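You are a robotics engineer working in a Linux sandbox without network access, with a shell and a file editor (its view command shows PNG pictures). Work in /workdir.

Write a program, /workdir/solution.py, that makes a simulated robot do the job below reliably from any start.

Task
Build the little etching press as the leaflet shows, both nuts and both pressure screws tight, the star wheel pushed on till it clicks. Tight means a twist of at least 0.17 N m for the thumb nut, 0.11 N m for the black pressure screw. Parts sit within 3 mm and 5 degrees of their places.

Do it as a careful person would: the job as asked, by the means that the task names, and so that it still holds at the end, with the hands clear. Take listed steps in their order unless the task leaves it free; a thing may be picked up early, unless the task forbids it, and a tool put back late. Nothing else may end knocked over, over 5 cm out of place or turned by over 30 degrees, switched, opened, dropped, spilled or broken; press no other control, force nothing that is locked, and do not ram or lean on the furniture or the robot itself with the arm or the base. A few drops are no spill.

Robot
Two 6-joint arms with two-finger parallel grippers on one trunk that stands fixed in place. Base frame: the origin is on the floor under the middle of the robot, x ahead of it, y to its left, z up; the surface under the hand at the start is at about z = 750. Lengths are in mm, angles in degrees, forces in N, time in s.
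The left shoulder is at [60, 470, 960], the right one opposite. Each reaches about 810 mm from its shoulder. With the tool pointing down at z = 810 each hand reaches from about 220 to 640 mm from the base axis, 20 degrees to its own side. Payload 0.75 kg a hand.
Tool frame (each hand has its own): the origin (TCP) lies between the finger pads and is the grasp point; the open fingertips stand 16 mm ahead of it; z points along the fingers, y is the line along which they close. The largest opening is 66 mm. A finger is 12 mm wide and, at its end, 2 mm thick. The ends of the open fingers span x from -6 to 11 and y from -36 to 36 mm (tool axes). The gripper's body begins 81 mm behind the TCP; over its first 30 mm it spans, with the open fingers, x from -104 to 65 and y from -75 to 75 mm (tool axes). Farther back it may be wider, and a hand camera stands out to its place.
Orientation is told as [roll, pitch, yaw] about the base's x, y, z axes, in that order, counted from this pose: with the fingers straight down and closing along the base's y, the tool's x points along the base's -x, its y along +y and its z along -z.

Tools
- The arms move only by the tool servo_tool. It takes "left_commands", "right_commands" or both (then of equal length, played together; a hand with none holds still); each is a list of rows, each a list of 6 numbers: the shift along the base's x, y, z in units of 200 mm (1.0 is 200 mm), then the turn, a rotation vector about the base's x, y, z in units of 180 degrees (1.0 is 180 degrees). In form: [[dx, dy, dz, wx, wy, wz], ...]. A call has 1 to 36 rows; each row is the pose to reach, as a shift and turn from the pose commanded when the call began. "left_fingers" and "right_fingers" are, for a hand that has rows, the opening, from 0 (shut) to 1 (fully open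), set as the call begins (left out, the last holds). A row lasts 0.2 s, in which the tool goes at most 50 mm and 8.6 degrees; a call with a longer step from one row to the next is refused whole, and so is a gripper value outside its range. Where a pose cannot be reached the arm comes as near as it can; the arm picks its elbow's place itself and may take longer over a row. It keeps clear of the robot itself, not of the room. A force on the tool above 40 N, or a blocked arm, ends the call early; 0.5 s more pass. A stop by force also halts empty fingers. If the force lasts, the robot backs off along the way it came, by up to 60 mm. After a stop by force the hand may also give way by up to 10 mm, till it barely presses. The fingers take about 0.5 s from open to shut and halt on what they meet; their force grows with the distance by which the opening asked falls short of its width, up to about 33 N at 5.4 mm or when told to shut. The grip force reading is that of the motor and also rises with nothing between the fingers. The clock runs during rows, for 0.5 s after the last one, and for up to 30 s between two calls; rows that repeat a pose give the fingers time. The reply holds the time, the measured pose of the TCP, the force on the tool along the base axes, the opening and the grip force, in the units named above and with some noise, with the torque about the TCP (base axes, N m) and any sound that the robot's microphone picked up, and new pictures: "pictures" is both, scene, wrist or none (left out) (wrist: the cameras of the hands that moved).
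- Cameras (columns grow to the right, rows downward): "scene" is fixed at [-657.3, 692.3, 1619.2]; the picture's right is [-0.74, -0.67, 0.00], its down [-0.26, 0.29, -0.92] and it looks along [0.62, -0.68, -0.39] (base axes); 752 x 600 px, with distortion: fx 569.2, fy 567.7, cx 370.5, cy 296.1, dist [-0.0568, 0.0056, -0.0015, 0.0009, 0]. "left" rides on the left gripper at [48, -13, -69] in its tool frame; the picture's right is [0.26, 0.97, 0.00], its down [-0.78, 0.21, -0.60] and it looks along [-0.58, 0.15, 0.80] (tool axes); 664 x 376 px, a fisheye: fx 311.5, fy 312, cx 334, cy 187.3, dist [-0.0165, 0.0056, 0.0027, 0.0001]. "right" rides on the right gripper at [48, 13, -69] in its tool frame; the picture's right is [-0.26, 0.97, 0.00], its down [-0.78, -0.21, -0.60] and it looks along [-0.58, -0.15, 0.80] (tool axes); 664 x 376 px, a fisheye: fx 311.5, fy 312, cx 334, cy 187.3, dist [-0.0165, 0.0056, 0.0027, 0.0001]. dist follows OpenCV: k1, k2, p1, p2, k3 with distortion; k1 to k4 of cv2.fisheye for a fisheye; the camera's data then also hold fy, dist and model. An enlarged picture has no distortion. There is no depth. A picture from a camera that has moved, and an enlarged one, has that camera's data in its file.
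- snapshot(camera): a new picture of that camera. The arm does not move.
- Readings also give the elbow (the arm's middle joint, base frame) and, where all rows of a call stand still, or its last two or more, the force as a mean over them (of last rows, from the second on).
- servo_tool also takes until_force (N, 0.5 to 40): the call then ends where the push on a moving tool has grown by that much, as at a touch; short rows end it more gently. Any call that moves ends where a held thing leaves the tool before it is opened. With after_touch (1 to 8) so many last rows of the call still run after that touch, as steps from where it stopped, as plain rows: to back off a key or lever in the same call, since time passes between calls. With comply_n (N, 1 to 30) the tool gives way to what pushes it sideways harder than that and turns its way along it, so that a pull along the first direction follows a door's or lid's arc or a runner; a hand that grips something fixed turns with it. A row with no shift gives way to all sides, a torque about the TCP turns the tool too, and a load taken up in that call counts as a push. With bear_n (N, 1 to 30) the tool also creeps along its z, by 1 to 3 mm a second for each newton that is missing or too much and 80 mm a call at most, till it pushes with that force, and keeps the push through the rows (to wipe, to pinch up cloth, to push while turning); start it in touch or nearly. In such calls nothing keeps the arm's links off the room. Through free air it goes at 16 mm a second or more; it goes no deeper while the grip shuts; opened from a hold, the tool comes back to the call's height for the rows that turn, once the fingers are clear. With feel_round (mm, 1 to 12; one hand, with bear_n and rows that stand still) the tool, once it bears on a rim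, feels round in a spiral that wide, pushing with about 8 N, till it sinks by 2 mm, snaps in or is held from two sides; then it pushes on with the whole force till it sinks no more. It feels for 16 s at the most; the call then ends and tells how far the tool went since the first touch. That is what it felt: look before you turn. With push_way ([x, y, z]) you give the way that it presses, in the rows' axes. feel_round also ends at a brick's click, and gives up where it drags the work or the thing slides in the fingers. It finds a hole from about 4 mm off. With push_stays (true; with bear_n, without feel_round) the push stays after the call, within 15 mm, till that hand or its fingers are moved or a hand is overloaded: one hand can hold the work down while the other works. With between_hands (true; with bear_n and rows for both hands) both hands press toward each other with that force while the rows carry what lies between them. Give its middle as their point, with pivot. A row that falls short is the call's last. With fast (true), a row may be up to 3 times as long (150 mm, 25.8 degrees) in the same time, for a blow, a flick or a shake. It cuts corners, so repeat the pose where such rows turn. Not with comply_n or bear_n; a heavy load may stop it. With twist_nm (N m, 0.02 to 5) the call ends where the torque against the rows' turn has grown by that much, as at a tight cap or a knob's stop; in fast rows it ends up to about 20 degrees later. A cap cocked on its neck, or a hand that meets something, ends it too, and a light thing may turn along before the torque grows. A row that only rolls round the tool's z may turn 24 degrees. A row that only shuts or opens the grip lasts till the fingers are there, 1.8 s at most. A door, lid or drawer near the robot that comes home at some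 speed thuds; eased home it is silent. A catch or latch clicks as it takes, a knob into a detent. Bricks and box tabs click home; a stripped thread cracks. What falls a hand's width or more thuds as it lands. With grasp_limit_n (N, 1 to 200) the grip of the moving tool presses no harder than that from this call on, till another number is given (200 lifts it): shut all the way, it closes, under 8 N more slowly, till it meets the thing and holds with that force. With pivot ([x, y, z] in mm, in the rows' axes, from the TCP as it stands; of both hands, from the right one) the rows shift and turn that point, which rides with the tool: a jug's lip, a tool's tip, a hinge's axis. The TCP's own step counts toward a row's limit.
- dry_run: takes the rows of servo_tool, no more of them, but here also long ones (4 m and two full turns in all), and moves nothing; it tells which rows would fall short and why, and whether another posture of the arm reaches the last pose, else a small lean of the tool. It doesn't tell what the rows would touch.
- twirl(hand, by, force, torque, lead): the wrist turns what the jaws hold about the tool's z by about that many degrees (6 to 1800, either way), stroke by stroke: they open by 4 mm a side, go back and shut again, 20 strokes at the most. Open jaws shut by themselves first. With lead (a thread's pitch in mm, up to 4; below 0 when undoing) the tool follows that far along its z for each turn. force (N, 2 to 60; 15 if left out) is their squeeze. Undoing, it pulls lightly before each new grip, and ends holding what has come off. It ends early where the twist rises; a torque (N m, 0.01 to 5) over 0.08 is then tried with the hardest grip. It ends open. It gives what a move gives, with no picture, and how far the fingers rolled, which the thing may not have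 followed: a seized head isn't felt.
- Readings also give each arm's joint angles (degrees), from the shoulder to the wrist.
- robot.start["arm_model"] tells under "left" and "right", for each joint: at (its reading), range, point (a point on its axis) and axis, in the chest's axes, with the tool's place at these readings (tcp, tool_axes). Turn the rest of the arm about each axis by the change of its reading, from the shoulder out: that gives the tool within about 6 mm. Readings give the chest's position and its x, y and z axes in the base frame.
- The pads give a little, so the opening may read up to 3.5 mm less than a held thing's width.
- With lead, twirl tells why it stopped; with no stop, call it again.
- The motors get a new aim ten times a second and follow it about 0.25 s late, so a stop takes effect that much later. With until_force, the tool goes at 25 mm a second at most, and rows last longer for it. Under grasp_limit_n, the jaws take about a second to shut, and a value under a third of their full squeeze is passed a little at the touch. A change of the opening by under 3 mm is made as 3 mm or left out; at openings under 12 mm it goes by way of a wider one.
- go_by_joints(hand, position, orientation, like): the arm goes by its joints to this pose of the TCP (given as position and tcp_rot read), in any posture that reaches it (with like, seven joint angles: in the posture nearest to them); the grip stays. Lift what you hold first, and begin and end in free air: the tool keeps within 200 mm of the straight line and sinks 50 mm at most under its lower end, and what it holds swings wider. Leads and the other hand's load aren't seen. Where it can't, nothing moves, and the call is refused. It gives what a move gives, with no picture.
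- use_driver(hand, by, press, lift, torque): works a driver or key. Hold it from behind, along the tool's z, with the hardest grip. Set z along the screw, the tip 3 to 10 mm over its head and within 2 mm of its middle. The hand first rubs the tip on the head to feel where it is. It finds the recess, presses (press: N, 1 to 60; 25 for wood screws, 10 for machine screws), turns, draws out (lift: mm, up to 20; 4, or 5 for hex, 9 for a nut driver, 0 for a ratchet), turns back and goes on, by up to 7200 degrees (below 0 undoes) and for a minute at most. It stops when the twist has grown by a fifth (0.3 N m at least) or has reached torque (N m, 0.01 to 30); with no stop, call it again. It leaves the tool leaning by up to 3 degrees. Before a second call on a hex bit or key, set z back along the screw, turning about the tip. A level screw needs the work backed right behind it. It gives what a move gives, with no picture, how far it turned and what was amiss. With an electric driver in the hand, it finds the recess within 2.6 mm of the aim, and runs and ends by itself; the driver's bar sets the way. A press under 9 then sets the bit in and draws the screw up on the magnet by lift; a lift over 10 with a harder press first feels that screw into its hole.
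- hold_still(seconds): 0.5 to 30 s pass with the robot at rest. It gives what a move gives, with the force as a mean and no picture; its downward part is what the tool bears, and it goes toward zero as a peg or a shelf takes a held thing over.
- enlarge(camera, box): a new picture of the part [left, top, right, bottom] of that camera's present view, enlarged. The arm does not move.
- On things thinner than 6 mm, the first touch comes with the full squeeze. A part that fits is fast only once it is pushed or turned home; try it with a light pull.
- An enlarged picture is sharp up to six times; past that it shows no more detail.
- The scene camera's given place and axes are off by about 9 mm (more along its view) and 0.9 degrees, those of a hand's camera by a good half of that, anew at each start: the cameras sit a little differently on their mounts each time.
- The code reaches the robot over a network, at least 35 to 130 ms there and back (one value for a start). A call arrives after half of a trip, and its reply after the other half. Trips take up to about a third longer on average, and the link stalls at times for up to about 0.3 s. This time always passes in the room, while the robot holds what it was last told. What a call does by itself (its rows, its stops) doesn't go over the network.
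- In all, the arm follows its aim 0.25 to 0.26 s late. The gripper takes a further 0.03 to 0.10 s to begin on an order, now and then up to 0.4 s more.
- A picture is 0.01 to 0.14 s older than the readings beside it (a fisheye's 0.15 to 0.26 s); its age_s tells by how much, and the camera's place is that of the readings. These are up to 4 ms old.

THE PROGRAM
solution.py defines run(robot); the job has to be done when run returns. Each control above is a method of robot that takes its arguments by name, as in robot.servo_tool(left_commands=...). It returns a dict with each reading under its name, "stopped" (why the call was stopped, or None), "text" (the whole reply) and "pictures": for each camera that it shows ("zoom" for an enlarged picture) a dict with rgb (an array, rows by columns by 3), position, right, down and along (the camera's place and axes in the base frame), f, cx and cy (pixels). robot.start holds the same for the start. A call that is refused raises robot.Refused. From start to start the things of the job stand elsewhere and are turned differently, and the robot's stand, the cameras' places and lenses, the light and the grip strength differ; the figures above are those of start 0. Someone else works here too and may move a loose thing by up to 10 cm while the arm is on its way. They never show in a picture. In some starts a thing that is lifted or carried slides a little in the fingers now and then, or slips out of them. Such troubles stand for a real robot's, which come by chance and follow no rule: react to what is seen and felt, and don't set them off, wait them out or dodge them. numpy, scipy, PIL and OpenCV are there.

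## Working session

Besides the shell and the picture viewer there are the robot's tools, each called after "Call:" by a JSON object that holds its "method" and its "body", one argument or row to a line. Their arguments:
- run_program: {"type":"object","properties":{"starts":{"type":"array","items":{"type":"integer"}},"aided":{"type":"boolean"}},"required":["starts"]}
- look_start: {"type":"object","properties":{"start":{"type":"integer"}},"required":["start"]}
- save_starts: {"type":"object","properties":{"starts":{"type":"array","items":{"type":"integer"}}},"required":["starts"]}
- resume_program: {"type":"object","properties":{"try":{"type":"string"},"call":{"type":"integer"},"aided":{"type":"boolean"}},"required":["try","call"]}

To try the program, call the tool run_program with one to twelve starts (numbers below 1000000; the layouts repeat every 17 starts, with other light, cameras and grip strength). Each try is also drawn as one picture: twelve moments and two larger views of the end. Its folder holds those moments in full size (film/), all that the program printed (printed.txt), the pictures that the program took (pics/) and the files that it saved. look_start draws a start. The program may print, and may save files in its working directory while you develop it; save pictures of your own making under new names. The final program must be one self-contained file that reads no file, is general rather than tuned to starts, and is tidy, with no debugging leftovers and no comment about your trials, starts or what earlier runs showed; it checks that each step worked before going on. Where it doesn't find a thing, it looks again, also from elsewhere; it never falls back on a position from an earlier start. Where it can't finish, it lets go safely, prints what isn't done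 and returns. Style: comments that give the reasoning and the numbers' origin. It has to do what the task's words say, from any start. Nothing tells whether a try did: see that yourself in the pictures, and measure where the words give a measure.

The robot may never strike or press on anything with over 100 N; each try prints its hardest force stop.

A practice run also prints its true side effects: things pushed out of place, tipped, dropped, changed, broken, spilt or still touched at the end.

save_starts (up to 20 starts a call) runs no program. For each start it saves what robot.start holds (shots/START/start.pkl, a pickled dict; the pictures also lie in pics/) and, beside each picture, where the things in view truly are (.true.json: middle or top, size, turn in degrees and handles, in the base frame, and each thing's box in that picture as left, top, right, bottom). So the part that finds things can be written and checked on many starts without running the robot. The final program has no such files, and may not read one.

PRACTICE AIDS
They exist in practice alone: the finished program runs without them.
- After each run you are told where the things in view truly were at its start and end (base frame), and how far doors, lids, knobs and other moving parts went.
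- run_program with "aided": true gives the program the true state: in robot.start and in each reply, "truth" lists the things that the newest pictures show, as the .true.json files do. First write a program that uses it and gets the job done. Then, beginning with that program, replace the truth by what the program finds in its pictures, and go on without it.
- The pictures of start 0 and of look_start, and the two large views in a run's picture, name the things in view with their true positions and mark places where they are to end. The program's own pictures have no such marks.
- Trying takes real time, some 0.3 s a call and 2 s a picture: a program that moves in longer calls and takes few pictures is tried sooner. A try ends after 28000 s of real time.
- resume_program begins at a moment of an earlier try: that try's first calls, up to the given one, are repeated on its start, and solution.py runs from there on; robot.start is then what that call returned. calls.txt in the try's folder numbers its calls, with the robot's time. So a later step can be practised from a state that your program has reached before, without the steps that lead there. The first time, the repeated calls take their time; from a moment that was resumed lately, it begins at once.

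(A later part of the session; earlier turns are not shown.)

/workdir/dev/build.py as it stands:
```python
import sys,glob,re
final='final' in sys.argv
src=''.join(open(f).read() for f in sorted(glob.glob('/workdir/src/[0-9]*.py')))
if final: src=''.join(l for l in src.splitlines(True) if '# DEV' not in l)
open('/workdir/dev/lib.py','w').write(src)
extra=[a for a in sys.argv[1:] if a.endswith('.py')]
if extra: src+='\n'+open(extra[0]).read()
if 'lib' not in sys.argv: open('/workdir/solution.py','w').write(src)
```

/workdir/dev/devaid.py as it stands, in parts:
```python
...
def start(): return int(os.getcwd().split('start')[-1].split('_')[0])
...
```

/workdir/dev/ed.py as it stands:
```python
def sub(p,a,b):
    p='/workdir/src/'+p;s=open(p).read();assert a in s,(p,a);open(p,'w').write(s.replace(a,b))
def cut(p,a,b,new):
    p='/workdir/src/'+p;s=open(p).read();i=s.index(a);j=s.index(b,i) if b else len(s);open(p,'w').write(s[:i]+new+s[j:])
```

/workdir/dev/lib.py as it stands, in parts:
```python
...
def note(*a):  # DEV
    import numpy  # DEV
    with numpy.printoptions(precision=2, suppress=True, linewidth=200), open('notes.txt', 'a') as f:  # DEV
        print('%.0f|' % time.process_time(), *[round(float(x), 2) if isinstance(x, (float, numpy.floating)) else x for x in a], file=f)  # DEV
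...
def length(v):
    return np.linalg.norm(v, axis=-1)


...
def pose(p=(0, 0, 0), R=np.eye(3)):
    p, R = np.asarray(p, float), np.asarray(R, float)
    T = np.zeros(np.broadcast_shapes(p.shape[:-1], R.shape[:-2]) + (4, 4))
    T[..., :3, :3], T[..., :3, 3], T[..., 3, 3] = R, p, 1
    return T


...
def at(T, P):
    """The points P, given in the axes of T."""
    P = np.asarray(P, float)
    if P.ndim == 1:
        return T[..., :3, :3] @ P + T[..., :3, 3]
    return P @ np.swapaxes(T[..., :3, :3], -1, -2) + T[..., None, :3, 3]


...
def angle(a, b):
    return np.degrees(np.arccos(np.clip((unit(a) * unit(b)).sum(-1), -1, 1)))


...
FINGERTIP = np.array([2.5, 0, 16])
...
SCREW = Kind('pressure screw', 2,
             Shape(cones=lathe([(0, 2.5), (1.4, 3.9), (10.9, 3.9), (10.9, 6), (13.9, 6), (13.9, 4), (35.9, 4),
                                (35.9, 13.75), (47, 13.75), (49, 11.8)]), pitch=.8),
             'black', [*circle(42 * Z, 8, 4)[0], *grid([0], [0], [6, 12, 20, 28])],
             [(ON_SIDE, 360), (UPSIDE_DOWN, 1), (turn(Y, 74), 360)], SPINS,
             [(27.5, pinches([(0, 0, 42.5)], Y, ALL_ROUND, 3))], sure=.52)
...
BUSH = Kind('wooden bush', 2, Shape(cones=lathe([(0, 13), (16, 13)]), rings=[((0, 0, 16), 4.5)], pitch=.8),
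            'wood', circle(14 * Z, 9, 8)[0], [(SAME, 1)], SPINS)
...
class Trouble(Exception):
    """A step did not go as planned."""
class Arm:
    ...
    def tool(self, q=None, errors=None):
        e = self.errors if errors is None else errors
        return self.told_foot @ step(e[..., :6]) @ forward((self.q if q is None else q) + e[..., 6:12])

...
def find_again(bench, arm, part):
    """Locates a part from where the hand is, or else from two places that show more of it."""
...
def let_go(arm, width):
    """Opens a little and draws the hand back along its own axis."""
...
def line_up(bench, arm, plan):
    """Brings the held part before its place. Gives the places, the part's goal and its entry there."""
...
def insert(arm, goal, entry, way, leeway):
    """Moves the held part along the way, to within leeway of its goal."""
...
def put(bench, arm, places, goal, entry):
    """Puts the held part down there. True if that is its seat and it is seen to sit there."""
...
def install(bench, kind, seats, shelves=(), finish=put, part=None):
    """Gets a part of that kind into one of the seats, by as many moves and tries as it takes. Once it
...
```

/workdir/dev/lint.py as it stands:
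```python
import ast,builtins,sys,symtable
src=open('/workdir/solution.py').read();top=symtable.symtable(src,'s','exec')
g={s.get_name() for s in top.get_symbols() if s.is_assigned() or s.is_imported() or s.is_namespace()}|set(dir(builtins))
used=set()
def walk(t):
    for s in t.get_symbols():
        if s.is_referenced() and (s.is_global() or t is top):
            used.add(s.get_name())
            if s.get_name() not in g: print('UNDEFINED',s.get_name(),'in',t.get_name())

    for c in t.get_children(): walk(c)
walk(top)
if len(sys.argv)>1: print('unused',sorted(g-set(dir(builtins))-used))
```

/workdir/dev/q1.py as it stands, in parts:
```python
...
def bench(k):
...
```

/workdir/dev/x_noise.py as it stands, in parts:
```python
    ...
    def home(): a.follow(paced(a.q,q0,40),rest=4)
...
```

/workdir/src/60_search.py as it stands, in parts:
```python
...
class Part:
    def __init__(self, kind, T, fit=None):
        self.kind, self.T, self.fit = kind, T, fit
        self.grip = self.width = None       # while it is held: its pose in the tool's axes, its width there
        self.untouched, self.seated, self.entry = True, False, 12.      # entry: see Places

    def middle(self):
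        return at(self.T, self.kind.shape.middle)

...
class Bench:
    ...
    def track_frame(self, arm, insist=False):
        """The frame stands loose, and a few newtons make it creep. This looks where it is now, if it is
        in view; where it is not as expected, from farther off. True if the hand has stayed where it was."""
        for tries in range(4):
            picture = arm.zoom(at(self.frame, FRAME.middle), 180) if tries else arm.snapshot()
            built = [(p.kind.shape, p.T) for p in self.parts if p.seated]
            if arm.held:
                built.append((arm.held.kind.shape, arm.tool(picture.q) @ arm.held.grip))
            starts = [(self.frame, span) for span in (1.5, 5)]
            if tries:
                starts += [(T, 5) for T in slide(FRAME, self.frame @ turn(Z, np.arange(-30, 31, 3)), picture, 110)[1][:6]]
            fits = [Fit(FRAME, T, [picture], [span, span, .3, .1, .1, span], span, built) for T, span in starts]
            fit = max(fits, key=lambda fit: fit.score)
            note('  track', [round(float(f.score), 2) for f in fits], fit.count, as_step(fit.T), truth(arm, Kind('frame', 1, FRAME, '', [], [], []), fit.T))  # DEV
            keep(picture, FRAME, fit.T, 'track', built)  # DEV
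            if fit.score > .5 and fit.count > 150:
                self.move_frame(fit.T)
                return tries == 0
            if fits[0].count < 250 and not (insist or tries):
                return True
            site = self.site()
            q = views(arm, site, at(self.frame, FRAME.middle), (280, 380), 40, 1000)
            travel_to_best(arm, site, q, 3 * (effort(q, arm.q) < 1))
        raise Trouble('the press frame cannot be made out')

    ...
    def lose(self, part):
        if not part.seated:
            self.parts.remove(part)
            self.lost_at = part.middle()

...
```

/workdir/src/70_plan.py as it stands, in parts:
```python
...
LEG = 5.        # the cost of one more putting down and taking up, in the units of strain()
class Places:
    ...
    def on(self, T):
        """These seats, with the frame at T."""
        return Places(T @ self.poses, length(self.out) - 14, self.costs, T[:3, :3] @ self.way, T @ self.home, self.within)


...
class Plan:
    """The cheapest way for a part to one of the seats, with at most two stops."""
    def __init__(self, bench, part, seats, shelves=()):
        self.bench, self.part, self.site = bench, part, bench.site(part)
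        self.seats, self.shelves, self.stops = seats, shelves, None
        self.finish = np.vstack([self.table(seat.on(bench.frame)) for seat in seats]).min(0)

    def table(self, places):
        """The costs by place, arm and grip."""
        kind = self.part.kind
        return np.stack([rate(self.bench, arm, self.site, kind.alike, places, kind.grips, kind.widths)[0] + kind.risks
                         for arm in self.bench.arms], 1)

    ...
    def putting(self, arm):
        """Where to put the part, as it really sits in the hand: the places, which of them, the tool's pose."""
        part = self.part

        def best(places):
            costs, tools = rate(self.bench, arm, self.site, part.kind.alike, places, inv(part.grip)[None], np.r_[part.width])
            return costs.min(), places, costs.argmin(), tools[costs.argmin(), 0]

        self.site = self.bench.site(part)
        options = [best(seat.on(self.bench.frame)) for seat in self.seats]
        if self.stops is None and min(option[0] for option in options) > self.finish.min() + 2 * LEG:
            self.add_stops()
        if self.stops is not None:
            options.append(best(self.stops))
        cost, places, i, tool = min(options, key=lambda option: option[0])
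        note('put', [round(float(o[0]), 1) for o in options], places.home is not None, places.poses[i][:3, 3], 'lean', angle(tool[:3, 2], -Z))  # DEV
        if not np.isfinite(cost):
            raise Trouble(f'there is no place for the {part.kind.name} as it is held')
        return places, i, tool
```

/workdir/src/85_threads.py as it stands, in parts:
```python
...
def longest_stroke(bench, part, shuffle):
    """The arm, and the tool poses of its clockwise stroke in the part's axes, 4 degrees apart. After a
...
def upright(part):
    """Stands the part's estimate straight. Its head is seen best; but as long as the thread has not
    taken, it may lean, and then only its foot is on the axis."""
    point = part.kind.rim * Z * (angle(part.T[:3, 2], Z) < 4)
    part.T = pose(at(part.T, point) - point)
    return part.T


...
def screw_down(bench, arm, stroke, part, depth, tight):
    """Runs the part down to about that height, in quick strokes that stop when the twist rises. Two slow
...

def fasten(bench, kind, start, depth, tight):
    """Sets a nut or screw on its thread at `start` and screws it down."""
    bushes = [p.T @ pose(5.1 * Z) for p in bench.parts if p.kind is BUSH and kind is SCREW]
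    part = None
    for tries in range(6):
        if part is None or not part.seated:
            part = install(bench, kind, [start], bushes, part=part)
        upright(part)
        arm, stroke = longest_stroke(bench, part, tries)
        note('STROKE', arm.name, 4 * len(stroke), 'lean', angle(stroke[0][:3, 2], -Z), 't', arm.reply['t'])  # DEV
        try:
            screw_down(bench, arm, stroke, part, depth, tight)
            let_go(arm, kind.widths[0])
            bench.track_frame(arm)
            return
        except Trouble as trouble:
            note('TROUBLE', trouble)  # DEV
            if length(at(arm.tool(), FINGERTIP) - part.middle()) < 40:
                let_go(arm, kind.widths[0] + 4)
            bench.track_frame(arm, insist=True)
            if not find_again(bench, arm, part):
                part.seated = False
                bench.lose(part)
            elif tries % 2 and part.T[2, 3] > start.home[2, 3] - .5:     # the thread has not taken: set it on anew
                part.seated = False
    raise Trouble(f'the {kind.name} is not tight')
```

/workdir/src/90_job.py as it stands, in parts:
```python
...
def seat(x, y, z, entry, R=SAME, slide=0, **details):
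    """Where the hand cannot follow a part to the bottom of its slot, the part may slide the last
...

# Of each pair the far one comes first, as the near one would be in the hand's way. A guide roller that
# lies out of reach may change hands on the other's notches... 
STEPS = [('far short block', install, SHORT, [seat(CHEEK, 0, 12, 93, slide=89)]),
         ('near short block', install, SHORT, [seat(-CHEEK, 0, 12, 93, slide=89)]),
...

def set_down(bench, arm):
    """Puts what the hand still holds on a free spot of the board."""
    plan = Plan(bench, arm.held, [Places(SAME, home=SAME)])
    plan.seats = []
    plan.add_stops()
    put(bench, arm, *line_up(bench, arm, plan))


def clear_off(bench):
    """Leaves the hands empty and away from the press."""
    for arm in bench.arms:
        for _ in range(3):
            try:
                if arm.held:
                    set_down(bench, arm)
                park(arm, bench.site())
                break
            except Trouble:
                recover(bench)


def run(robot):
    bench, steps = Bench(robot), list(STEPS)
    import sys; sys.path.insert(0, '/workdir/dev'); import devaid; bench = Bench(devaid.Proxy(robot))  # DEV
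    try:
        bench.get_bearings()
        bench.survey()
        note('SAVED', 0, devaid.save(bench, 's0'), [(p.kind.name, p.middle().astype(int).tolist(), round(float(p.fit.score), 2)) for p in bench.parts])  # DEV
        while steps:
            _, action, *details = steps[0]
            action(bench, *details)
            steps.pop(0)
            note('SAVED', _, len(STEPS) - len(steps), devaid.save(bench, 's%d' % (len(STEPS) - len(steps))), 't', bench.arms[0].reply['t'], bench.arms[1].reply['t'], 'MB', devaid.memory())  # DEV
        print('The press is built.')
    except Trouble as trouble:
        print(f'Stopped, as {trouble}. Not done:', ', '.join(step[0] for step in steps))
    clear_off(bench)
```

```bash
cd /workdir; cat src/30_models.py; sed -n 1,60p src/10_geometry.py
```

```text
# ---------------------------------------------------------------------------------------------
# The press and the hand. All sizes were measured by fitting these models to close-up pictures.
# The world's axes are those of the press frame: the origin lies in the middle of its
# underside, x runs along the rollers away from the nameplate, y along the bed, z up.
# ---------------------------------------------------------------------------------------------
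CHEEK, NOTCH, STUD = 39, 72, 21     # x of the cheeks' middles; y of the guides' notches, of the studs


def frame_shape():
    half_cheek = [[(10.4, 8), (29, 8), (29, 105), (12.4, 105), (10.4, 103)],        # post
                  [(29, 8), (67.7, 8), (67.7, 38.3), (66, 40), (29, 40)],           # rail
                  [(67.7, 8), (76.3, 8), (76.3, 31), (67.7, 31)],                   # under the notch
                  [(76.3, 8), (92, 8), (86, 40), (78, 40), (76.3, 38.3)]]           # end
    prisms, studs = [box(-55, 55, -95, 95, 0, 8)], []
    for x in (-CHEEK, CHEEK):
        prisms += [box(x - 6, x + 6, -10.4, 10.4, 8, 12)]
        prisms += [prism(np.array(o) * [side, 1], 0, x - 6, x + 6) for o in half_cheek for side in (-1, 1)]
        studs += lathe([(105, 3), (125, 3), (126, 2)], pose((x, -STUD * np.sign(x), 0)))
    plate = [(-45.1, 32, 17.3), (-45.1, 64, 17.3), (-45.1, 64, 29.4), (-45.1, 32, 29.4)]
    return Shape(prisms, studs, lines=list(zip(plate, np.roll(plate, 1, 0))), pitch=2.5)


FRAME = frame_shape()

BOARD = (-220, 112, -410, 412)      # the kit is laid out on this board: x from, x to, y from, y to
BOARD_TOP, TABLE_TOP = -5., -15.    # the frame has 5 mm feet, and the board is 10 mm thick
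LEAFLET = Shape([prism([(143, -15), (400, -15), (400, 330), (225, 330)], 1, -215, 215)], pitch=200)


def ground(P):
    """The level under these points: the board, or the table round it."""
    x, y = P[..., 0], P[..., 1]
    return np.where((x > BOARD[0]) & (x < BOARD[1]) & (y > BOARD[2]) & (y < BOARD[3]), BOARD_TOP, TABLE_TOP)


# A finger's cross sections (z, x from, x to, y from, y to), y counted from half the opening.
FINGER = [(16, -2.5, 8, 0, 1.5), (-20, -15.5, 15, 3.5, 17.6), (-42, -27, 26, 5.5, 27), (-68, -22, 22, 7, 27)]
FINGERTIP = np.array([2.5, 0, 16])


def finger_pieces(opening):
    pieces = []
    for side in (1, -1):
        rings = [[(x, side * (opening / 2 + y), z) for x, y in ((x0, y0), (x1, y0), (x1, y1), (x0, y1))]
                 for z, x0, x1, y0, y1 in FINGER]
        pieces += [loft(a, b) for a, b in zip(rings, rings[1:])]
    return pieces


def skin(pieces, pitch):
    """Points over the sides of lofted pieces."""
    points = []
    for V, _ in pieces:
        n = len(V) // 2
        for ring in np.linspace(V[:n], V[n:], int(length(V[n:] - V[:n]).max() / pitch) + 2):
            points += [between(a, b, pitch)[1:] for a, b in zip(ring, np.roll(ring, 1, 0))]
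    return np.vstack(points)


TIP_SKIN, ROOT_SKIN = skin(finger_pieces(0)[:1], 4.5), skin(finger_pieces(0)[1:3], 10)


RAIL, HOUSING, WRIST = (-22, 22, -75, 75, -95, -67), (-104, -24, -23, 23, -130, -81), (-35, 35, -35, 35, -230, -95)
HAND = Shape(finger_pieces(30) + [box(*b) for b in (RAIL, HOUSING, WRIST, (25, 70, -35, 35, -105, -50))], pitch=100)


def hand_skin(*cameras):
    """Points over the rest of the hand: the fingers' rail, the housing beside it, the camera's cube
    round each of its possible places, and the wrist."""
    boxes = [RAIL, HOUSING, np.c_[np.min(cameras, 0) - (15, 15, 20), np.max(cameras, 0) + (15, 15, 10)].ravel()]
    fronts = [grid(np.arange(x0 + 11, x1, 13), np.arange(y0 + 11, y1, 13), [z1]) for x0, x1, y0, y1, _, z1 in boxes]
    return np.vstack([skin([box(*b) for b in boxes], 13), *fronts, skin([box(*WRIST)], 24)])


def both_fingers(points, opening):
    points = points + opening / 2 * Y
    return np.vstack([points, points * [1, -1, 1]])


def pinches(points, closing, leans, depth):
    """Tool poses in a part's axes. The fingers close along that axis and their tips pass the point by
    depth; at lean 0 they point along -z. The camera may be on either side."""
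    grips = []
    for point in points:
        for lean in leans:
            for y in (closing, -closing):
                R = turn(closing, lean) @ pose(R=np.c_[np.cross(y, -Z), y, -Z])
                grips.append(pose(point) @ R @ pose(depth * Z - FINGERTIP))
    return np.array(grips)


class Kind:
    """A kind of part.

    rests: for each way it can lie, the turn from its own axes and the yaw after which that repeats;
    alike: turns that leave it as it is; holds: (width, tool poses) for each way to take it, surest first;
    colour, tinted: points within the solid that show in that colour; squeeze: the grip's limit in N;
    stand: the height and shape of what the kit holds it on; sure: the least score of a true fit."""

    def __init__(self, name, count, shape, colour, tinted, rests, alike, holds=(), squeeze=200, stand=(0, None),
                 sure=.5):
        self.name, self.count, self.shape, self.squeeze, self.sure = name, count, shape, squeeze, sure
        self.colour, self.tinted, (self.raised, self.stand) = colour, np.array(tinted, float), stand
        self.alike, self.round = np.array(alike), len(alike) > 4
        self.rests = [(pose(-at(R, shape.middle) * [1, 1, 0] - at(R, shape.corners)[:, 2].min() * Z) @ R, period)
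                      for R, period in rests]
        if holds:
            self.grips = np.vstack([grips for _, grips in holds])
            self.widths, self.risks = np.vstack([[(w, 1.5 * k)] * len(grips) for k, (w, grips) in enumerate(holds)]).T
            free = [not shape.holds(P, 8).any() for P in at(self.grips, hand_skin((48, 0, -69)))]
            self.grips, self.widths, self.risks = self.grips[free], self.widths[free], self.risks[free]

    def lying(self, pitch, steady=False):
        """Its poses on a level at the origin, at yaws this far apart; steady ones rest squarely."""
        return np.vstack([turn(Z, np.arange(0, period, pitch)) @ T for T, period in self.rests
                          if not steady or abs(T[2, :3]).max() > .999])


def block_shape(flat, peak):
    """A bearing block: a core with a V seat, 20 x 12.8, between two flanges that straddle a cheek.
    Its flat end and the peaks of its V are at these heights."""
    up = np.sign(peak - flat)
    end, floor = peak - 1.7 * up, peak - 5.7 * up
    flange = [(6.4, flat + up), (7.4, flat), (9.4, flat), (9.4, end - up), (8.4, end), (7.4, end), (6.4, end - up)]
    half = [(4.3, flat), (10, flat), (10, peak), (4.3, floor)]
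    return Shape([prism(np.array(flange) * [side, 1], 1, -14, 14) for side in (-1, 1)]
                 + [prism(np.array(half) * [side, 1], 0, -6.35, 6.35) for side in (-1, 1)]
                 + [box(-6.35, 6.35, -4.3, 4.3, *sorted((flat, floor)))], pitch=.8)


def roller_shape(half, shaft=None):
    """A roller along z from the profile of its half; the long shaft points to -z."""
    other = [(-z, r) for z, r in half[::-1]]
    if shaft:
        other[:2] = [(z - shaft + half[-1][0], r) for z, r in other[:2]]
    return Shape(cones=lathe(other + half), pitch=1.5)


def slab(a, b, h, top, bottom, **details):
    """A plate of half sizes a and b and height h, with bevels at its top and bottom."""
    rings = [[(x * (a - c), y * (b - c), z) for x, y in ((-1, -1), (1, -1), (1, 1), (-1, 1))]
             for c, z in ((bottom, 0), (0, bottom), (0, h - top), (top, h))]
    return Shape([loft(p, q) for p, q in zip(rings, rings[1:]) if p != q], **details)


def cradle(r):
    return 7, Shape([box(r / 2, r + 7, -r - 2, r + 2, z - 4, z + 4) for z in (-20, 20)], pitch=20)


def plinth(a, b):
    return 9, Shape([box(4 - a, a - 4, 4 - b, b - 4, -9, 0)], pitch=20)


def star_shape():
    cones, balls = lathe([(0, 10.5), (34.6, 10.5), (36, 9.1)]), []
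    for R in turn(Z, np.arange(0, 360, 90)):
        cones += lathe([(10.5, 2.5), (37, 2.5)], pose(9 * Z) @ R @ turn(Y, 90))
        balls.append((at(R, (43.3, 0, 9)), 6.4))
    return Shape(cones=cones, balls=balls, pitch=1.2)


SPINS, HALF_TURN = turn(Z, np.arange(0, 360, 15)), [SAME, turn(Z, 180)]
ON_SIDE, ON_END, UPSIDE_DOWN = turn(Y, 90), turn(X, 90), turn(X, 180)
ALL_ROUND, FROM_ABOVE, ACROSS = np.arange(-180, 180, 7.5), np.arange(-67.5, 68, 7.5), np.arange(45, 136, 7.5)
ON_FLANGE = np.arange(-56, -39, 2)      # a block taken by one flange lets the hand lean toward a far slot
ROLLER = [(26.5, 15), (28, 13.5), (28, 5), (34, 5), (34, 10), (44, 10), (44, 5), (45.2, 5), (46, 4.2)]
AXIS = grid([0], [0], [-24, -12, 0, 12, 24])
BLOCK_RESTS = [(SAME, 180), (UPSIDE_DOWN, 180), (ON_SIDE, 360), (ON_END, 360)]
BOTH_WAYS = np.vstack([SPINS, UPSIDE_DOWN @ SPINS])

SHORT = Kind('short bearing block', 2, block_shape(0, 11.7), 'brass', grid([-8, 0, 8], [-8, 0, 8], [4]), BLOCK_RESTS, HALF_TURN,
             [(18.8, pinches([(0, 0, 6)], X, ALL_ROUND, 2)), (28, pinches([(0, 0, 6)], Y, ALL_ROUND[::2], 4)),
              (28, pinches([(-8.3, 0, 5.2)], Y, ON_FLANGE, 0))])
TALL = Kind('tall bearing block', 2, block_shape(25.7, 0), 'red', grid([-7, 7], [-8, 8], [8, 15, 22]), BLOCK_RESTS, HALF_TURN,
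            [(18.8, pinches([(0, 0, 18)], X, ALL_ROUND, 2)), (28, pinches([(0, 0, 15)], Y, ALL_ROUND[::2], 6)),
             (28, pinches([(-8.3, 0, 17)], Y, ON_FLANGE, 0))])
LOWER = Kind('lower roller', 1, roller_shape(ROLLER), 'pale', AXIS, [(ON_SIDE, 180)], BOTH_WAYS,
             [(30, pinches([(0, 0, 0)], Y, ACROSS, 6))], stand=cradle(15))
UPPER = Kind('long-shafted roller', 1, roller_shape(ROLLER, 67), 'pale', AXIS, [(ON_SIDE, 360)], SPINS,
             [(30, pinches([(0, 0, 0)], Y, ACROSS, 6))], stand=cradle(15))
GUIDE = Kind('guide roller', 2, roller_shape([(30.1, 8), (31.6, 6.5), (31.6, 4), (44.5, 4), (45, 3.5)]),
             'pale', AXIS, [(ON_SIDE, 180)], BOTH_WAYS, [(16, pinches([(0, 0, 0)], Y, ACROSS, 4))], stand=cradle(8))
BED = Kind('bed', 1, slab(29, 100, 8, .5, .5, pitch=2), 'pale', grid([-20, 20], [-80, -40, 0, 40, 80], [7]),
           [(SAME, 180)], HALF_TURN, [(58, pinches([(0, 0, 4.5)], X, FROM_ABOVE, 1.5))], stand=plinth(29, 100), sure=.65)
FELT = Kind('felt', 1, slab(27, 55.2, 5, .5, .5, pitch=2), 'pale', grid([-20, 20], [-45, -20, 0, 20, 45], [4]),
            [(SAME, 180)], HALF_TURN, [(54, pinches([(0, 43, 2.5)], X, FROM_ABOVE, 1.5))], squeeze=6,
            stand=plinth(27, 55), sure=.65)
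CROSSHEAD = Kind('crosshead', 1,
                 slab(48.1, 29, 8, 1, 0,
                      rings=[((s * CHEEK, y, 8), r) for s in (-1, 1) for y, r in ((-s * STUD, 3.5), (0, 4.25))]),
                 'green', grid([-25, 0, 25], [-20, 0, 20], [7]), [(SAME, 180)], HALF_TURN,
                 [(58, pinches([(0, 0, 4.5)], Y, FROM_ABOVE, 1.5))], stand=plinth(48, 29))
NUT = Kind('thumb nut', 2,
           Shape(cones=lathe([(0, 7.5), (4, 7.5), (4, 12.32), (14, 12.32)]),
                 rings=[((0, 0, 0), 3.5), ((0, 0, 14), 3.5)], pitch=.8),
           'brass', circle(10 * Z, 8, 8)[0], [(SAME, 1), (UPSIDE_DOWN, 1), (ON_SIDE, 360)], SPINS,
           [(25, pinches([(0, 0, 9.5)], Y, ALL_ROUND, 3))], sure=.45)
SCREW = Kind('pressure screw', 2,
             Shape(cones=lathe([(0, 2.5), (1.4, 3.9), (10.9, 3.9), (10.9, 6), (13.9, 6), (13.9, 4), (35.9, 4),
                                (35.9, 13.75), (47, 13.75), (49, 11.8)]), pitch=.8),
             'black', [*circle(42 * Z, 8, 4)[0], *grid([0], [0], [6, 12, 20, 28])],
             [(ON_SIDE, 360), (UPSIDE_DOWN, 1), (turn(Y, 74), 360)], SPINS,
             [(27.5, pinches([(0, 0, 42.5)], Y, ALL_ROUND, 3))], sure=.52)
STAR = Kind('star wheel', 1, star_shape(), 'red', circle(9 * Z, 43.3, 4)[0], [(SAME, 90)], SPINS,
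            [(21, pinches([(0, 0, 26)], Y, FROM_ABOVE, 5))])
NUT.rim, SCREW.rim = 10.5, 43       # the height at which the fingers turn them
BUSH = Kind('wooden bush', 2, Shape(cones=lathe([(0, 13), (16, 13)]), rings=[((0, 0, 16), 4.5)], pitch=.8),
            'wood', circle(14 * Z, 9, 8)[0], [(SAME, 1)], SPINS)
KINDS = [UPPER, LOWER, GUIDE, BED, FELT, CROSSHEAD, STAR, SCREW, TALL, NUT, SHORT, BUSH]
import numpy as np
import cv2
from scipy.ndimage import gaussian_filter1d
from scipy.spatial import ConvexHull
from scipy.spatial.transform import Rotation

cv2.setNumThreads(1)

# ---------------------------------------------------------------------------------------------
# Poses are 4 x 4 matrices, in mm and degrees; most helpers also take stacks of them.
# ---------------------------------------------------------------------------------------------
X, Y, Z = np.eye(3)
SAME = np.eye(4)


def length(v):
    return np.linalg.norm(v, axis=-1)


def unit(v):
    v = np.asarray(v, float)
    return v / np.maximum(length(v), 1e-12)[..., None]


def pose(p=(0, 0, 0), R=np.eye(3)):
    p, R = np.asarray(p, float), np.asarray(R, float)
    T = np.zeros(np.broadcast_shapes(p.shape[:-1], R.shape[:-2]) + (4, 4))
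    T[..., :3, :3], T[..., :3, 3], T[..., 3, 3] = R, p, 1
    return T


def turn(axis, degrees):
    K = np.cross(np.eye(3), unit(axis)[..., None, :])
    a = np.radians(degrees)[..., None, None]
    return pose(R=np.eye(3) + np.sin(a) * K + (1 - np.cos(a)) * K @ K)


def inv(T):
    R = np.swapaxes(T[..., :3, :3], -1, -2)
    return pose(-(R @ T[..., :3, 3:])[..., 0], R)


def at(T, P):
    """The points P, given in the axes of T."""
    P = np.asarray(P, float)
    if P.ndim == 1:
        return T[..., :3, :3] @ P + T[..., :3, 3]
    return P @ np.swapaxes(T[..., :3, :3], -1, -2) + T[..., None, :3, 3]


def step(x):
    """The pose of six numbers: a shift and a rotation vector."""
    x = np.asarray(x, float)
    return pose(x[..., :3]) @ turn(x[..., 3:], length(x[..., 3:]))


def as_step(T):
    w = Rotation.from_matrix(T[..., :3, :3].reshape(-1, 3, 3)).as_rotvec(degrees=True)
    return np.concatenate([T[..., :3, 3], w.reshape(T.shape[:-2] + (3,))], -1)
```

```bash
cd /workdir/dev; cat ed.py; cat > /tmp/e1.py <<'EOF'
import sys; sys.path.insert(0,'/workdir/dev')
from ed import *
sub('90_job.py','''# Of each pair the far one comes first, as the near one would be in the hand's way. A guide roller that
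# lies out of reach may change hands on the other's notches... 
''','''# Of each pair the far one comes first, as the near one would be in the hand's way. A roller would run
# off the board, so the first guide may change hands in the second one's notches.
''')
cut('90_job.py','def set_down(','def clear_off(','')
sub('90_job.py','''                if arm.held:
                    set_down(bench, arm)
''','''                if arm.held:        # with no seat to go to, the plan takes it to a free spot of the board
                    put(bench, arm, *line_up(bench, arm, Plan(bench, arm.held, [])))
''')
sub('70_plan.py','''        self.finish = np.vstack([self.table(seat.on(bench.frame)) for seat in seats]).min(0)
''','''        never = np.full((1, 2, len(part.kind.grips)), np.inf)
        self.finish = np.vstack([never] + [self.table(seat.on(bench.frame)) for seat in seats]).min(0)
''')
sub('70_plan.py','''min(option[0] for option in options) > self.finish.min() + 2 * LEG:''','''all(option[0] >= self.finish.min() + 2 * LEG for option in options):''')
sub('60_search.py','''        self.untouched, self.seated, self.entry = True, False, 12.      # entry: see Places
''','''        self.untouched, self.seated, self.clicked = True, False, False
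        self.entry = 12.                    # how far it has to be lifted to be free
''')
cut('85_threads.py','def fasten(',None,'''def take_stock(bench, arm, part):
    """After trouble on a thread: frees the hand, and looks where the frame and the part are now."""
    if length(at(arm.tool(), FINGERTIP) - part.middle()) < 40:
        let_go(arm, part.kind.widths[0] + 4)
    bench.track_frame(arm, insist=True)
    if not find_again(bench, arm, part):
        part.seated = False
        bench.lose(part)


def fasten(bench, kind, start, depth, tight):
    """Sets a nut or screw on its thread at `start` and screws it down."""
    bushes = [p.T @ pose(5.1 * Z) for p in bench.parts if p.kind is BUSH and kind is SCREW]
    part, arm = install(bench, kind, [start], bushes), None
    for tries in range(7):
        try:
            if arm and part.seated:
                take_stock(bench, arm, part)
                if tries % 2 == 0 and part.T[2, 3] > start.home[2, 3] - .5:     # the thread does not take: set it on anew
                    part.seated = False
            if not part.seated:
                part = install(bench, kind, [start], bushes, part=part)
            upright(part)
            arm, stroke = longest_stroke(bench, part, tries)
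            note('STROKE', arm.name, 4 * len(stroke), 'lean', angle(stroke[0][:3, 2], -Z), 't', arm.reply['t'])  # DEV
            screw_down(bench, arm, stroke, part, depth, tight)
            let_go(arm, kind.widths[0])
            bench.track_frame(arm)
            return
        except Trouble as trouble:
            note('TROUBLE', trouble)  # DEV
    raise Trouble(f'the {kind.name} is not tight')
''')
EOF
python /tmp/e1.py
```

```text
def sub(p,a,b):
    p='/workdir/src/'+p;s=open(p).read();assert a in s,(p,a);open(p,'w').write(s.replace(a,b))
def cut(p,a,b,new):
    p='/workdir/src/'+p;s=open(p).read();i=s.index(a);j=s.index(b,i) if b else len(s);open(p,'w').write(s[:i]+new+s[j:])
```

```bash
cd /workdir/dev; python build.py lib && python lint.py; free -m; nproc; df -h /workdir | tail -1; du -sh /workdir/runs
```

```text
               total        used        free      shared  buff/cache   available
Mem:            3984         303        3755          13          98        3681
Swap:              0           0           0
2
/dev/vda        252G  3.8G   78G   5% /
2.3G	/workdir/runs
```

Call:
{"method": "run_program", "body": {
  "starts": [0,1,3,7,9,13],
  "aided": true
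}}

```text
start 0: the program ran to its end; ended at 353 s after 267 calls; force stops 0; side effects: none; picture: runs/042_start0/film.png
truly, at the start (base frame, mm): short bearing block middle [449.0, 49.0, 766.0], turned -59.0 degrees; tall bearing block middle [352.0, 3.0, 773.0], turned 55.0 degrees; guide roller middle [480.0, 190.0, 775.0], turned -90.0 degrees; short bearing block middle [378.0, 246.0, 766.0], turned 168.0 degrees; tall bearing block middle [437.0, -532.0, 763.0], turned 170.0 degrees; guide roller middle [480.0, 255.0, 775.0], turned -90.0 degrees; lower roller middle [485.0, 100.0, 782.0], turned -90.0 degrees; long-shafted roller middle [484.0, -300.0, 782.0], turned -90.0 degrees; little press bed middle [610.0, 180.0, 773.0], turned -90.0 degrees; felt pad middle [385.0, -100.0, 772.0], turned -90.0 degrees; crosshead middle [500.0, -395.0, 773.0], turned -90.0 degrees; thumb nut middle [363.0, -420.0, 767.0], turned 47.0 degrees; thumb nut middle [365.0, -319.0, 767.0], turned 104.0 degrees; black pressure screw middle [417.0, -415.0, 774.0], turned 58.0 degrees; black pressure screw middle [594.0, -508.0, 774.0], turned 44.0 degrees; little star wheel middle [612.0, -345.0, 778.0], turned -90.0 degrees
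truly, at the end (base frame, mm): short bearing block middle [437.0, 11.0, 774.0], turned -178.0 degrees; tall bearing block middle [352.0, 3.0, 773.0], turned 55.0 degrees; guide roller middle [480.0, 190.0, 775.0], turned -90.0 degrees; short bearing block middle [378.0, 246.0, 766.0], turned 168.0 degrees; tall bearing block middle [437.0, -532.0, 763.0], turned 170.0 degrees; guide roller middle [480.0, 255.0, 775.0], turned -90.0 degrees; lower roller middle [485.0, 100.0, 782.0], turned -90.0 degrees; long-shafted roller middle [484.0, -300.0, 782.0], turned -90.0 degrees; little press bed middle [610.0, 180.0, 773.0], turned -90.0 degrees; felt pad middle [385.0, -100.0, 772.0], turned -90.0 degrees; crosshead middle [500.0, -395.0, 773.0], turned -90.0 degrees; thumb nut middle [363.0, -420.0, 767.0], turned 47.0 degrees; thumb nut middle [365.0, -319.0, 767.0], turned 104.0 degrees; black pressure screw middle [419.0, -415.0, 775.0], turned -14.0 degrees; black pressure screw middle [542.0, -647.0, 760.0], turned -4.0 degrees; little star wheel middle [612.0, -345.0, 778.0], turned -90.0 degrees
Stopped, as the short bearing block is not in place. Not done: far short block, near short block, lower roller, right guide roller, left guide roller, bed, felt, long-shafted roller, far tall block, near tall block, crosshead, far thumb nut, near thumb nut, look at the bed, far pressure screw, near pressure screw, star wheel, last look at bed and felt

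start 1: the program ran to its end; ended at 365 s after 274 calls; force stops 0; side effects: none; picture: runs/042_start1/film.png
truly, at the start (base frame, mm): short bearing block middle [370.0, 195.0, 766.0], turned -117.0 degrees; tall bearing block middle [418.0, -37.0, 773.0], turned -103.0 degrees; guide roller middle [480.0, 340.0, 775.0], turned -90.0 degrees; short bearing block middle [549.0, 464.0, 766.0], turned -176.0 degrees; tall bearing block middle [404.0, -283.0, 773.0], turned -76.0 degrees; guide roller middle [480.0, 405.0, 775.0], turned -90.0 degrees; lower roller middle [485.0, 250.0, 782.0], turned -90.0 degrees; long-shafted roller middle [485.0, -150.0, 782.0], turned -90.0 degrees; little press bed middle [610.0, 330.0, 773.0], turned -90.0 degrees; felt pad middle [385.0, 50.0, 772.0], turned -90.0 degrees; crosshead middle [500.0, -245.0, 773.0], turned -90.0 degrees; thumb nut middle [442.0, 46.0, 767.0], turned 15.0 degrees; thumb nut middle [353.0, -42.0, 767.0], turned -89.0 degrees; black pressure screw middle [383.0, -128.0, 774.0], turned -119.0 degrees; black pressure screw middle [670.0, -283.0, 774.0], turned 73.0 degrees; little star wheel middle [612.0, -195.0, 778.0], turned -90.0 degrees
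truly, at the end (base frame, mm): short bearing block middle [439.0, 161.0, 774.0], turned 0.0 degrees; tall bearing block middle [418.0, -37.0, 773.0], turned -103.0 degrees; guide roller middle [480.0, 340.0, 775.0], turned -90.0 degrees; short bearing block middle [549.0, 464.0, 766.0], turned -176.0 degrees; tall bearing block middle [404.0, -283.0, 773.0], turned -76.0 degrees; guide roller middle [480.0, 405.0, 775.0], turned -90.0 degrees; lower roller middle [485.0, 250.0, 782.0], turned -90.0 degrees; long-shafted roller middle [485.0, -150.0, 782.0], turned -90.0 degrees; little press bed middle [610.0, 330.0, 773.0], turned -90.0 degrees; felt pad middle [385.0, 50.0, 772.0], turned -90.0 degrees; crosshead middle [500.0, -245.0, 773.0], turned -90.0 degrees; thumb nut middle [442.0, 46.0, 767.0], turned 15.0 degrees; thumb nut middle [353.0, -42.0, 767.0], turned -89.0 degrees; black pressure screw middle [382.0, -127.0, 775.0], turned 151.0 degrees; black pressure screw middle [668.0, -283.0, 775.0], turned 163.0 degrees; little star wheel middle [612.0, -195.0, 778.0], turned -90.0 degrees
Stopped, as the short bearing block is not in place. Not done: far short block, near short block, lower roller, right guide roller, left guide roller, bed, felt, long-shafted roller, far tall block, near tall block, crosshead, far thumb nut, near thumb nut, look at the bed, far pressure screw, near pressure screw, star wheel, last look at bed and felt

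start 3: the program ran to its end; ended at 647 s after 386 calls; force stops 0; side effects: none; picture: runs/042_start3/film.png
truly, at the start (base frame, mm): short bearing block middle [386.0, 51.0, 766.0], turned -38.0 degrees; tall bearing block middle [402.0, -533.0, 763.0], turned -4.0 degrees; guide roller middle [380.0, 190.0, 775.0], turned -90.0 degrees; short bearing block middle [303.0, 241.0, 766.0], turned 135.0 degrees; tall bearing block middle [262.0, -461.0, 773.0], turned -70.0 degrees; guide roller middle [380.0, 255.0, 775.0], turned -90.0 degrees; lower roller middle [385.0, 100.0, 782.0], turned -90.0 degrees; long-shafted roller middle [385.0, -300.0, 782.0], turned -90.0 degrees; little press bed middle [510.0, 180.0, 773.0], turned -90.0 degrees; felt pad middle [285.0, -100.0, 772.0], turned -90.0 degrees; crosshead middle [400.0, -395.0, 773.0], turned -90.0 degrees; thumb nut middle [242.0, -226.0, 767.0], turned 60.0 degrees; thumb nut middle [291.0, -191.0, 767.0], turned -103.0 degrees; black pressure screw middle [414.0, -487.0, 775.0], turned 117.0 degrees; black pressure screw middle [536.0, -251.0, 775.0], turned -16.0 degrees; little star wheel middle [583.0, -411.0, 771.0], turned 7.0 degrees
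truly, at the end (base frame, mm): short bearing block middle [564.0, -86.0, 770.0], turned -6.0 degrees; tall bearing block middle [402.0, -533.0, 763.0], turned -4.0 degrees; guide roller middle [380.0, 191.0, 775.0], turned -90.0 degrees; short bearing block middle [303.0, 242.0, 766.0], turned 135.0 degrees; tall bearing block middle [263.0, -460.0, 773.0], turned -70.0 degrees; guide roller middle [380.0, 256.0, 775.0], turned -90.0 degrees; lower roller middle [385.0, 101.0, 782.0], turned -90.0 degrees; long-shafted roller middle [385.0, -299.0, 782.0], turned -90.0 degrees; little press bed middle [510.0, 181.0, 773.0], turned -90.0 degrees; felt pad middle [286.0, -99.0, 772.0], turned -90.0 degrees; crosshead middle [401.0, -394.0, 773.0], turned -90.0 degrees; thumb nut middle [243.0, -225.0, 767.0], turned 60.0 degrees; thumb nut middle [292.0, -190.0, 767.0], turned -103.0 degrees; black pressure screw middle [414.0, -486.0, 775.0], turned 117.0 degrees; black pressure screw middle [537.0, -249.0, 775.0], turned -16.0 degrees; little star wheel middle [584.0, -411.0, 771.0], turned 6.0 degrees
Stopped, as the short bearing block is not in place. Not done: far short block, near short block, lower roller, right guide roller, left guide roller, bed, felt, long-shafted roller, far tall block, near tall block, crosshead, far thumb nut, near thumb nut, look at the bed, far pressure screw, near pressure screw, star wheel, last look at bed and felt

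start 7: the program ran to its end; ended at 3099 s after 2117 calls; force stops 0; side effects: none; picture: runs/042_start7/film.png
truly, at the start (base frame, mm): short bearing block middle [351.0, 79.0, 766.0], turned 121.0 degrees; tall bearing block middle [328.0, -115.0, 773.0], turned 153.0 degrees; guide roller middle [380.0, 290.0, 775.0], turned -90.0 degrees; short bearing block middle [452.0, 241.0, 766.0], turned -20.0 degrees; tall bearing block middle [413.0, -409.0, 773.0], turned -33.0 degrees; guide roller middle [380.0, 355.0, 775.0], turned -90.0 degrees; lower roller middle [385.0, 200.0, 782.0], turned -90.0 degrees; long-shafted roller middle [384.0, -200.0, 782.0], turned -90.0 degrees; little press bed middle [510.0, 280.0, 773.0], turned -90.0 degrees; felt pad middle [285.0, 0.0, 772.0], turned -90.0 degrees; crosshead middle [400.0, -295.0, 773.0], turned -90.0 degrees; thumb nut middle [522.0, -430.0, 759.0], turned 13.0 degrees; thumb nut middle [326.0, -365.0, 767.0], turned 139.0 degrees; black pressure screw middle [229.0, -479.0, 764.0], turned 84.0 degrees; black pressure screw middle [486.0, -349.0, 774.0], turned -50.0 degrees; little star wheel middle [512.0, -245.0, 778.0], turned -90.0 degrees
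truly, at the end (base frame, mm): short bearing block middle [419.0, 2.0, 782.0], turned 91.0 degrees; tall bearing block middle [420.0, 2.0, 852.0], turned 91.0 degrees; guide roller middle [456.0, 74.0, 799.0], turned -89.0 degrees; lower roller middle [458.0, 2.0, 792.0], turned 91.0 degrees; long-shafted roller middle [449.0, 2.0, 835.0], turned -89.0 degrees; little press bed middle [459.0, 2.0, 811.0], turned 91.0 degrees; felt pad middle [459.0, 3.0, 818.0], turned -90.0 degrees; crosshead middle [458.0, 2.0, 873.0], turned 91.0 degrees; thumb nut middle [419.0, 23.0, 884.0], turned -31.0 degrees; thumb nut middle [497.0, -18.0, 884.0], turned 86.0 degrees; black pressure screw middle [419.0, 1.0, 898.0], turned 17.0 degrees; black pressure screw middle [497.0, 2.0, 891.0], turned -93.0 degrees; little star wheel middle [514.0, -243.0, 778.0], turned -90.0 degrees; blue t-shirt middle [442.0, 791.0, 760.0], its own corners (two of the hem, then the upper outer ends) [[242.0, 942.0, 752.0], [265.0, 630.0, 752.0], [555.0, 579.0, 754.0], [539.0, 964.0, 751.0]], the middle of its top edge [550.0, 791.0, 752.0], 56% lying open
truly, parts that move: wet room sliding door slides from 0 (shut) to 1060 (open) mm: 1060 at the start, 1060 to 1060 on the way, 1060 at the end
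Stopped, as the pressure screw is not in place. Not done: near pressure screw, star wheel, last look at bed and felt

start 9: the program ran to its end; ended at 360 s after 262 calls; force stops 0; side effects: minipress low1 is still touched; wetdoor leaf is still touched; picture: runs/042_start9/film.png
truly, at the start (base frame, mm): short bearing block middle [414.0, 277.0, 766.0], turned 147.0 degrees; tall bearing block middle [327.0, 32.0, 773.0], turned -133.0 degrees; guide roller middle [430.0, 440.0, 775.0], turned -90.0 degrees; short bearing block middle [468.0, 542.0, 766.0], turned -141.0 degrees; tall bearing block middle [287.0, 232.0, 772.0], turned -179.0 degrees; guide roller middle [430.0, 505.0, 775.0], turned -90.0 degrees; lower roller middle [435.0, 350.0, 782.0], turned -90.0 degrees; long-shafted roller middle [434.0, -50.0, 782.0], turned -90.0 degrees; little press bed middle [560.0, 430.0, 773.0], turned -90.0 degrees; felt pad middle [335.0, 150.0, 772.0], turned -90.0 degrees; crosshead middle [450.0, -145.0, 773.0], turned -90.0 degrees; thumb nut middle [385.0, 48.0, 767.0], turned -178.0 degrees; thumb nut middle [329.0, -282.0, 762.0], turned 178.0 degrees; black pressure screw middle [315.0, -155.0, 774.0], turned -71.0 degrees; black pressure screw middle [710.0, -212.0, 760.0], turned -72.0 degrees; little star wheel middle [562.0, -95.0, 778.0], turned -90.0 degrees
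truly, at the end (base frame, mm): short bearing block middle [348.0, 326.0, 797.0], turned -151.0 degrees; tall bearing block middle [327.0, 32.0, 773.0], turned -133.0 degrees; guide roller middle [430.0, 440.0, 775.0], turned -90.0 degrees; short bearing block middle [468.0, 542.0, 766.0], turned -141.0 degrees; tall bearing block middle [287.0, 232.0, 772.0], turned -179.0 degrees; guide roller middle [430.0, 505.0, 775.0], turned -90.0 degrees; lower roller middle [435.0, 350.0, 782.0], turned -90.0 degrees; long-shafted roller middle [434.0, -50.0, 782.0], turned -90.0 degrees; little press bed middle [560.0, 430.0, 773.0], turned -90.0 degrees; felt pad middle [335.0, 150.0, 772.0], turned -90.0 degrees; crosshead middle [450.0, -145.0, 773.0], turned -90.0 degrees; thumb nut middle [385.0, 48.0, 767.0], turned -178.0 degrees; thumb nut middle [329.0, -282.0, 762.0], turned 178.0 degrees; black pressure screw middle [317.0, -154.0, 775.0], turned 15.0 degrees; black pressure screw middle [710.0, -212.0, 760.0], turned -72.0 degrees; little star wheel middle [562.0, -95.0, 778.0], turned -90.0 degrees
Stopped, as the short bearing block is not in place. Not done: far short block, near short block, lower roller, right guide roller, left guide roller, bed, felt, long-shafted roller, far tall block, near tall block, crosshead, far thumb nut, near thumb nut, look at the bed, far pressure screw, near pressure screw, star wheel, last look at bed and felt

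start 13: the program ran to its end; ended at 1524 s after 1070 calls; force stops 0; side effects: none; picture: runs/042_start13/film.png
truly, at the start (base frame, mm): short bearing block middle [356.0, 99.0, 766.0], turned -47.0 degrees; tall bearing block middle [355.0, -355.0, 759.0], turned -164.0 degrees; guide roller middle [380.0, 390.0, 775.0], turned -90.0 degrees; short bearing block middle [249.0, 331.0, 766.0], turned 11.0 degrees; tall bearing block middle [325.0, -216.0, 773.0], turned -71.0 degrees; guide roller middle [380.0, 455.0, 775.0], turned -90.0 degrees; lower roller middle [385.0, 300.0, 782.0], turned -90.0 degrees; long-shafted roller middle [385.0, -100.0, 782.0], turned -90.0 degrees; little press bed middle [510.0, 380.0, 773.0], turned -90.0 degrees; felt pad middle [285.0, 100.0, 772.0], turned -90.0 degrees; crosshead middle [400.0, -195.0, 773.0], turned -90.0 degrees; thumb nut middle [270.0, -239.0, 767.0], turned 82.0 degrees; thumb nut middle [276.0, -330.0, 759.0], turned 136.0 degrees; black pressure screw middle [301.0, -143.0, 774.0], turned -69.0 degrees; black pressure screw middle [506.0, -243.0, 774.0], turned 0.0 degrees; little star wheel middle [512.0, -145.0, 778.0], turned -90.0 degrees
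truly, at the end (base frame, mm): short bearing block middle [495.0, 100.0, 782.0], turned -90.0 degrees; tall bearing block middle [417.0, 100.0, 852.0], turned -90.0 degrees; guide roller middle [455.0, 171.0, 799.0], turned -90.0 degrees; short bearing block middle [417.0, 100.0, 782.0], turned -90.0 degrees; tall bearing block middle [495.0, 100.0, 852.0], turned -90.0 degrees; guide roller middle [457.0, 27.0, 799.0], turned 90.0 degrees; lower roller middle [457.0, 100.0, 792.0], turned 90.0 degrees; long-shafted roller middle [444.0, 100.0, 835.0], turned -90.0 degrees; little press bed middle [456.0, 101.0, 811.0], turned -90.0 degrees; felt pad middle [455.0, 100.0, 818.0], turned -90.0 degrees; crosshead middle [456.0, 99.0, 873.0], turned 90.0 degrees; thumb nut middle [268.0, -241.0, 767.0], turned 88.0 degrees; thumb nut middle [495.0, 79.0, 890.0], turned -60.0 degrees; black pressure screw middle [303.0, -142.0, 775.0], turned 21.0 degrees; black pressure screw middle [506.0, -245.0, 775.0], turned -90.0 degrees; little star wheel middle [512.0, -145.0, 778.0], turned -90.0 degrees
Stopped, as the left arm cannot reach that far. Not done: far thumb nut, near thumb nut, look at the bed, far pressure screw, near pressure screw, star wheel, last look at bed and felt
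```

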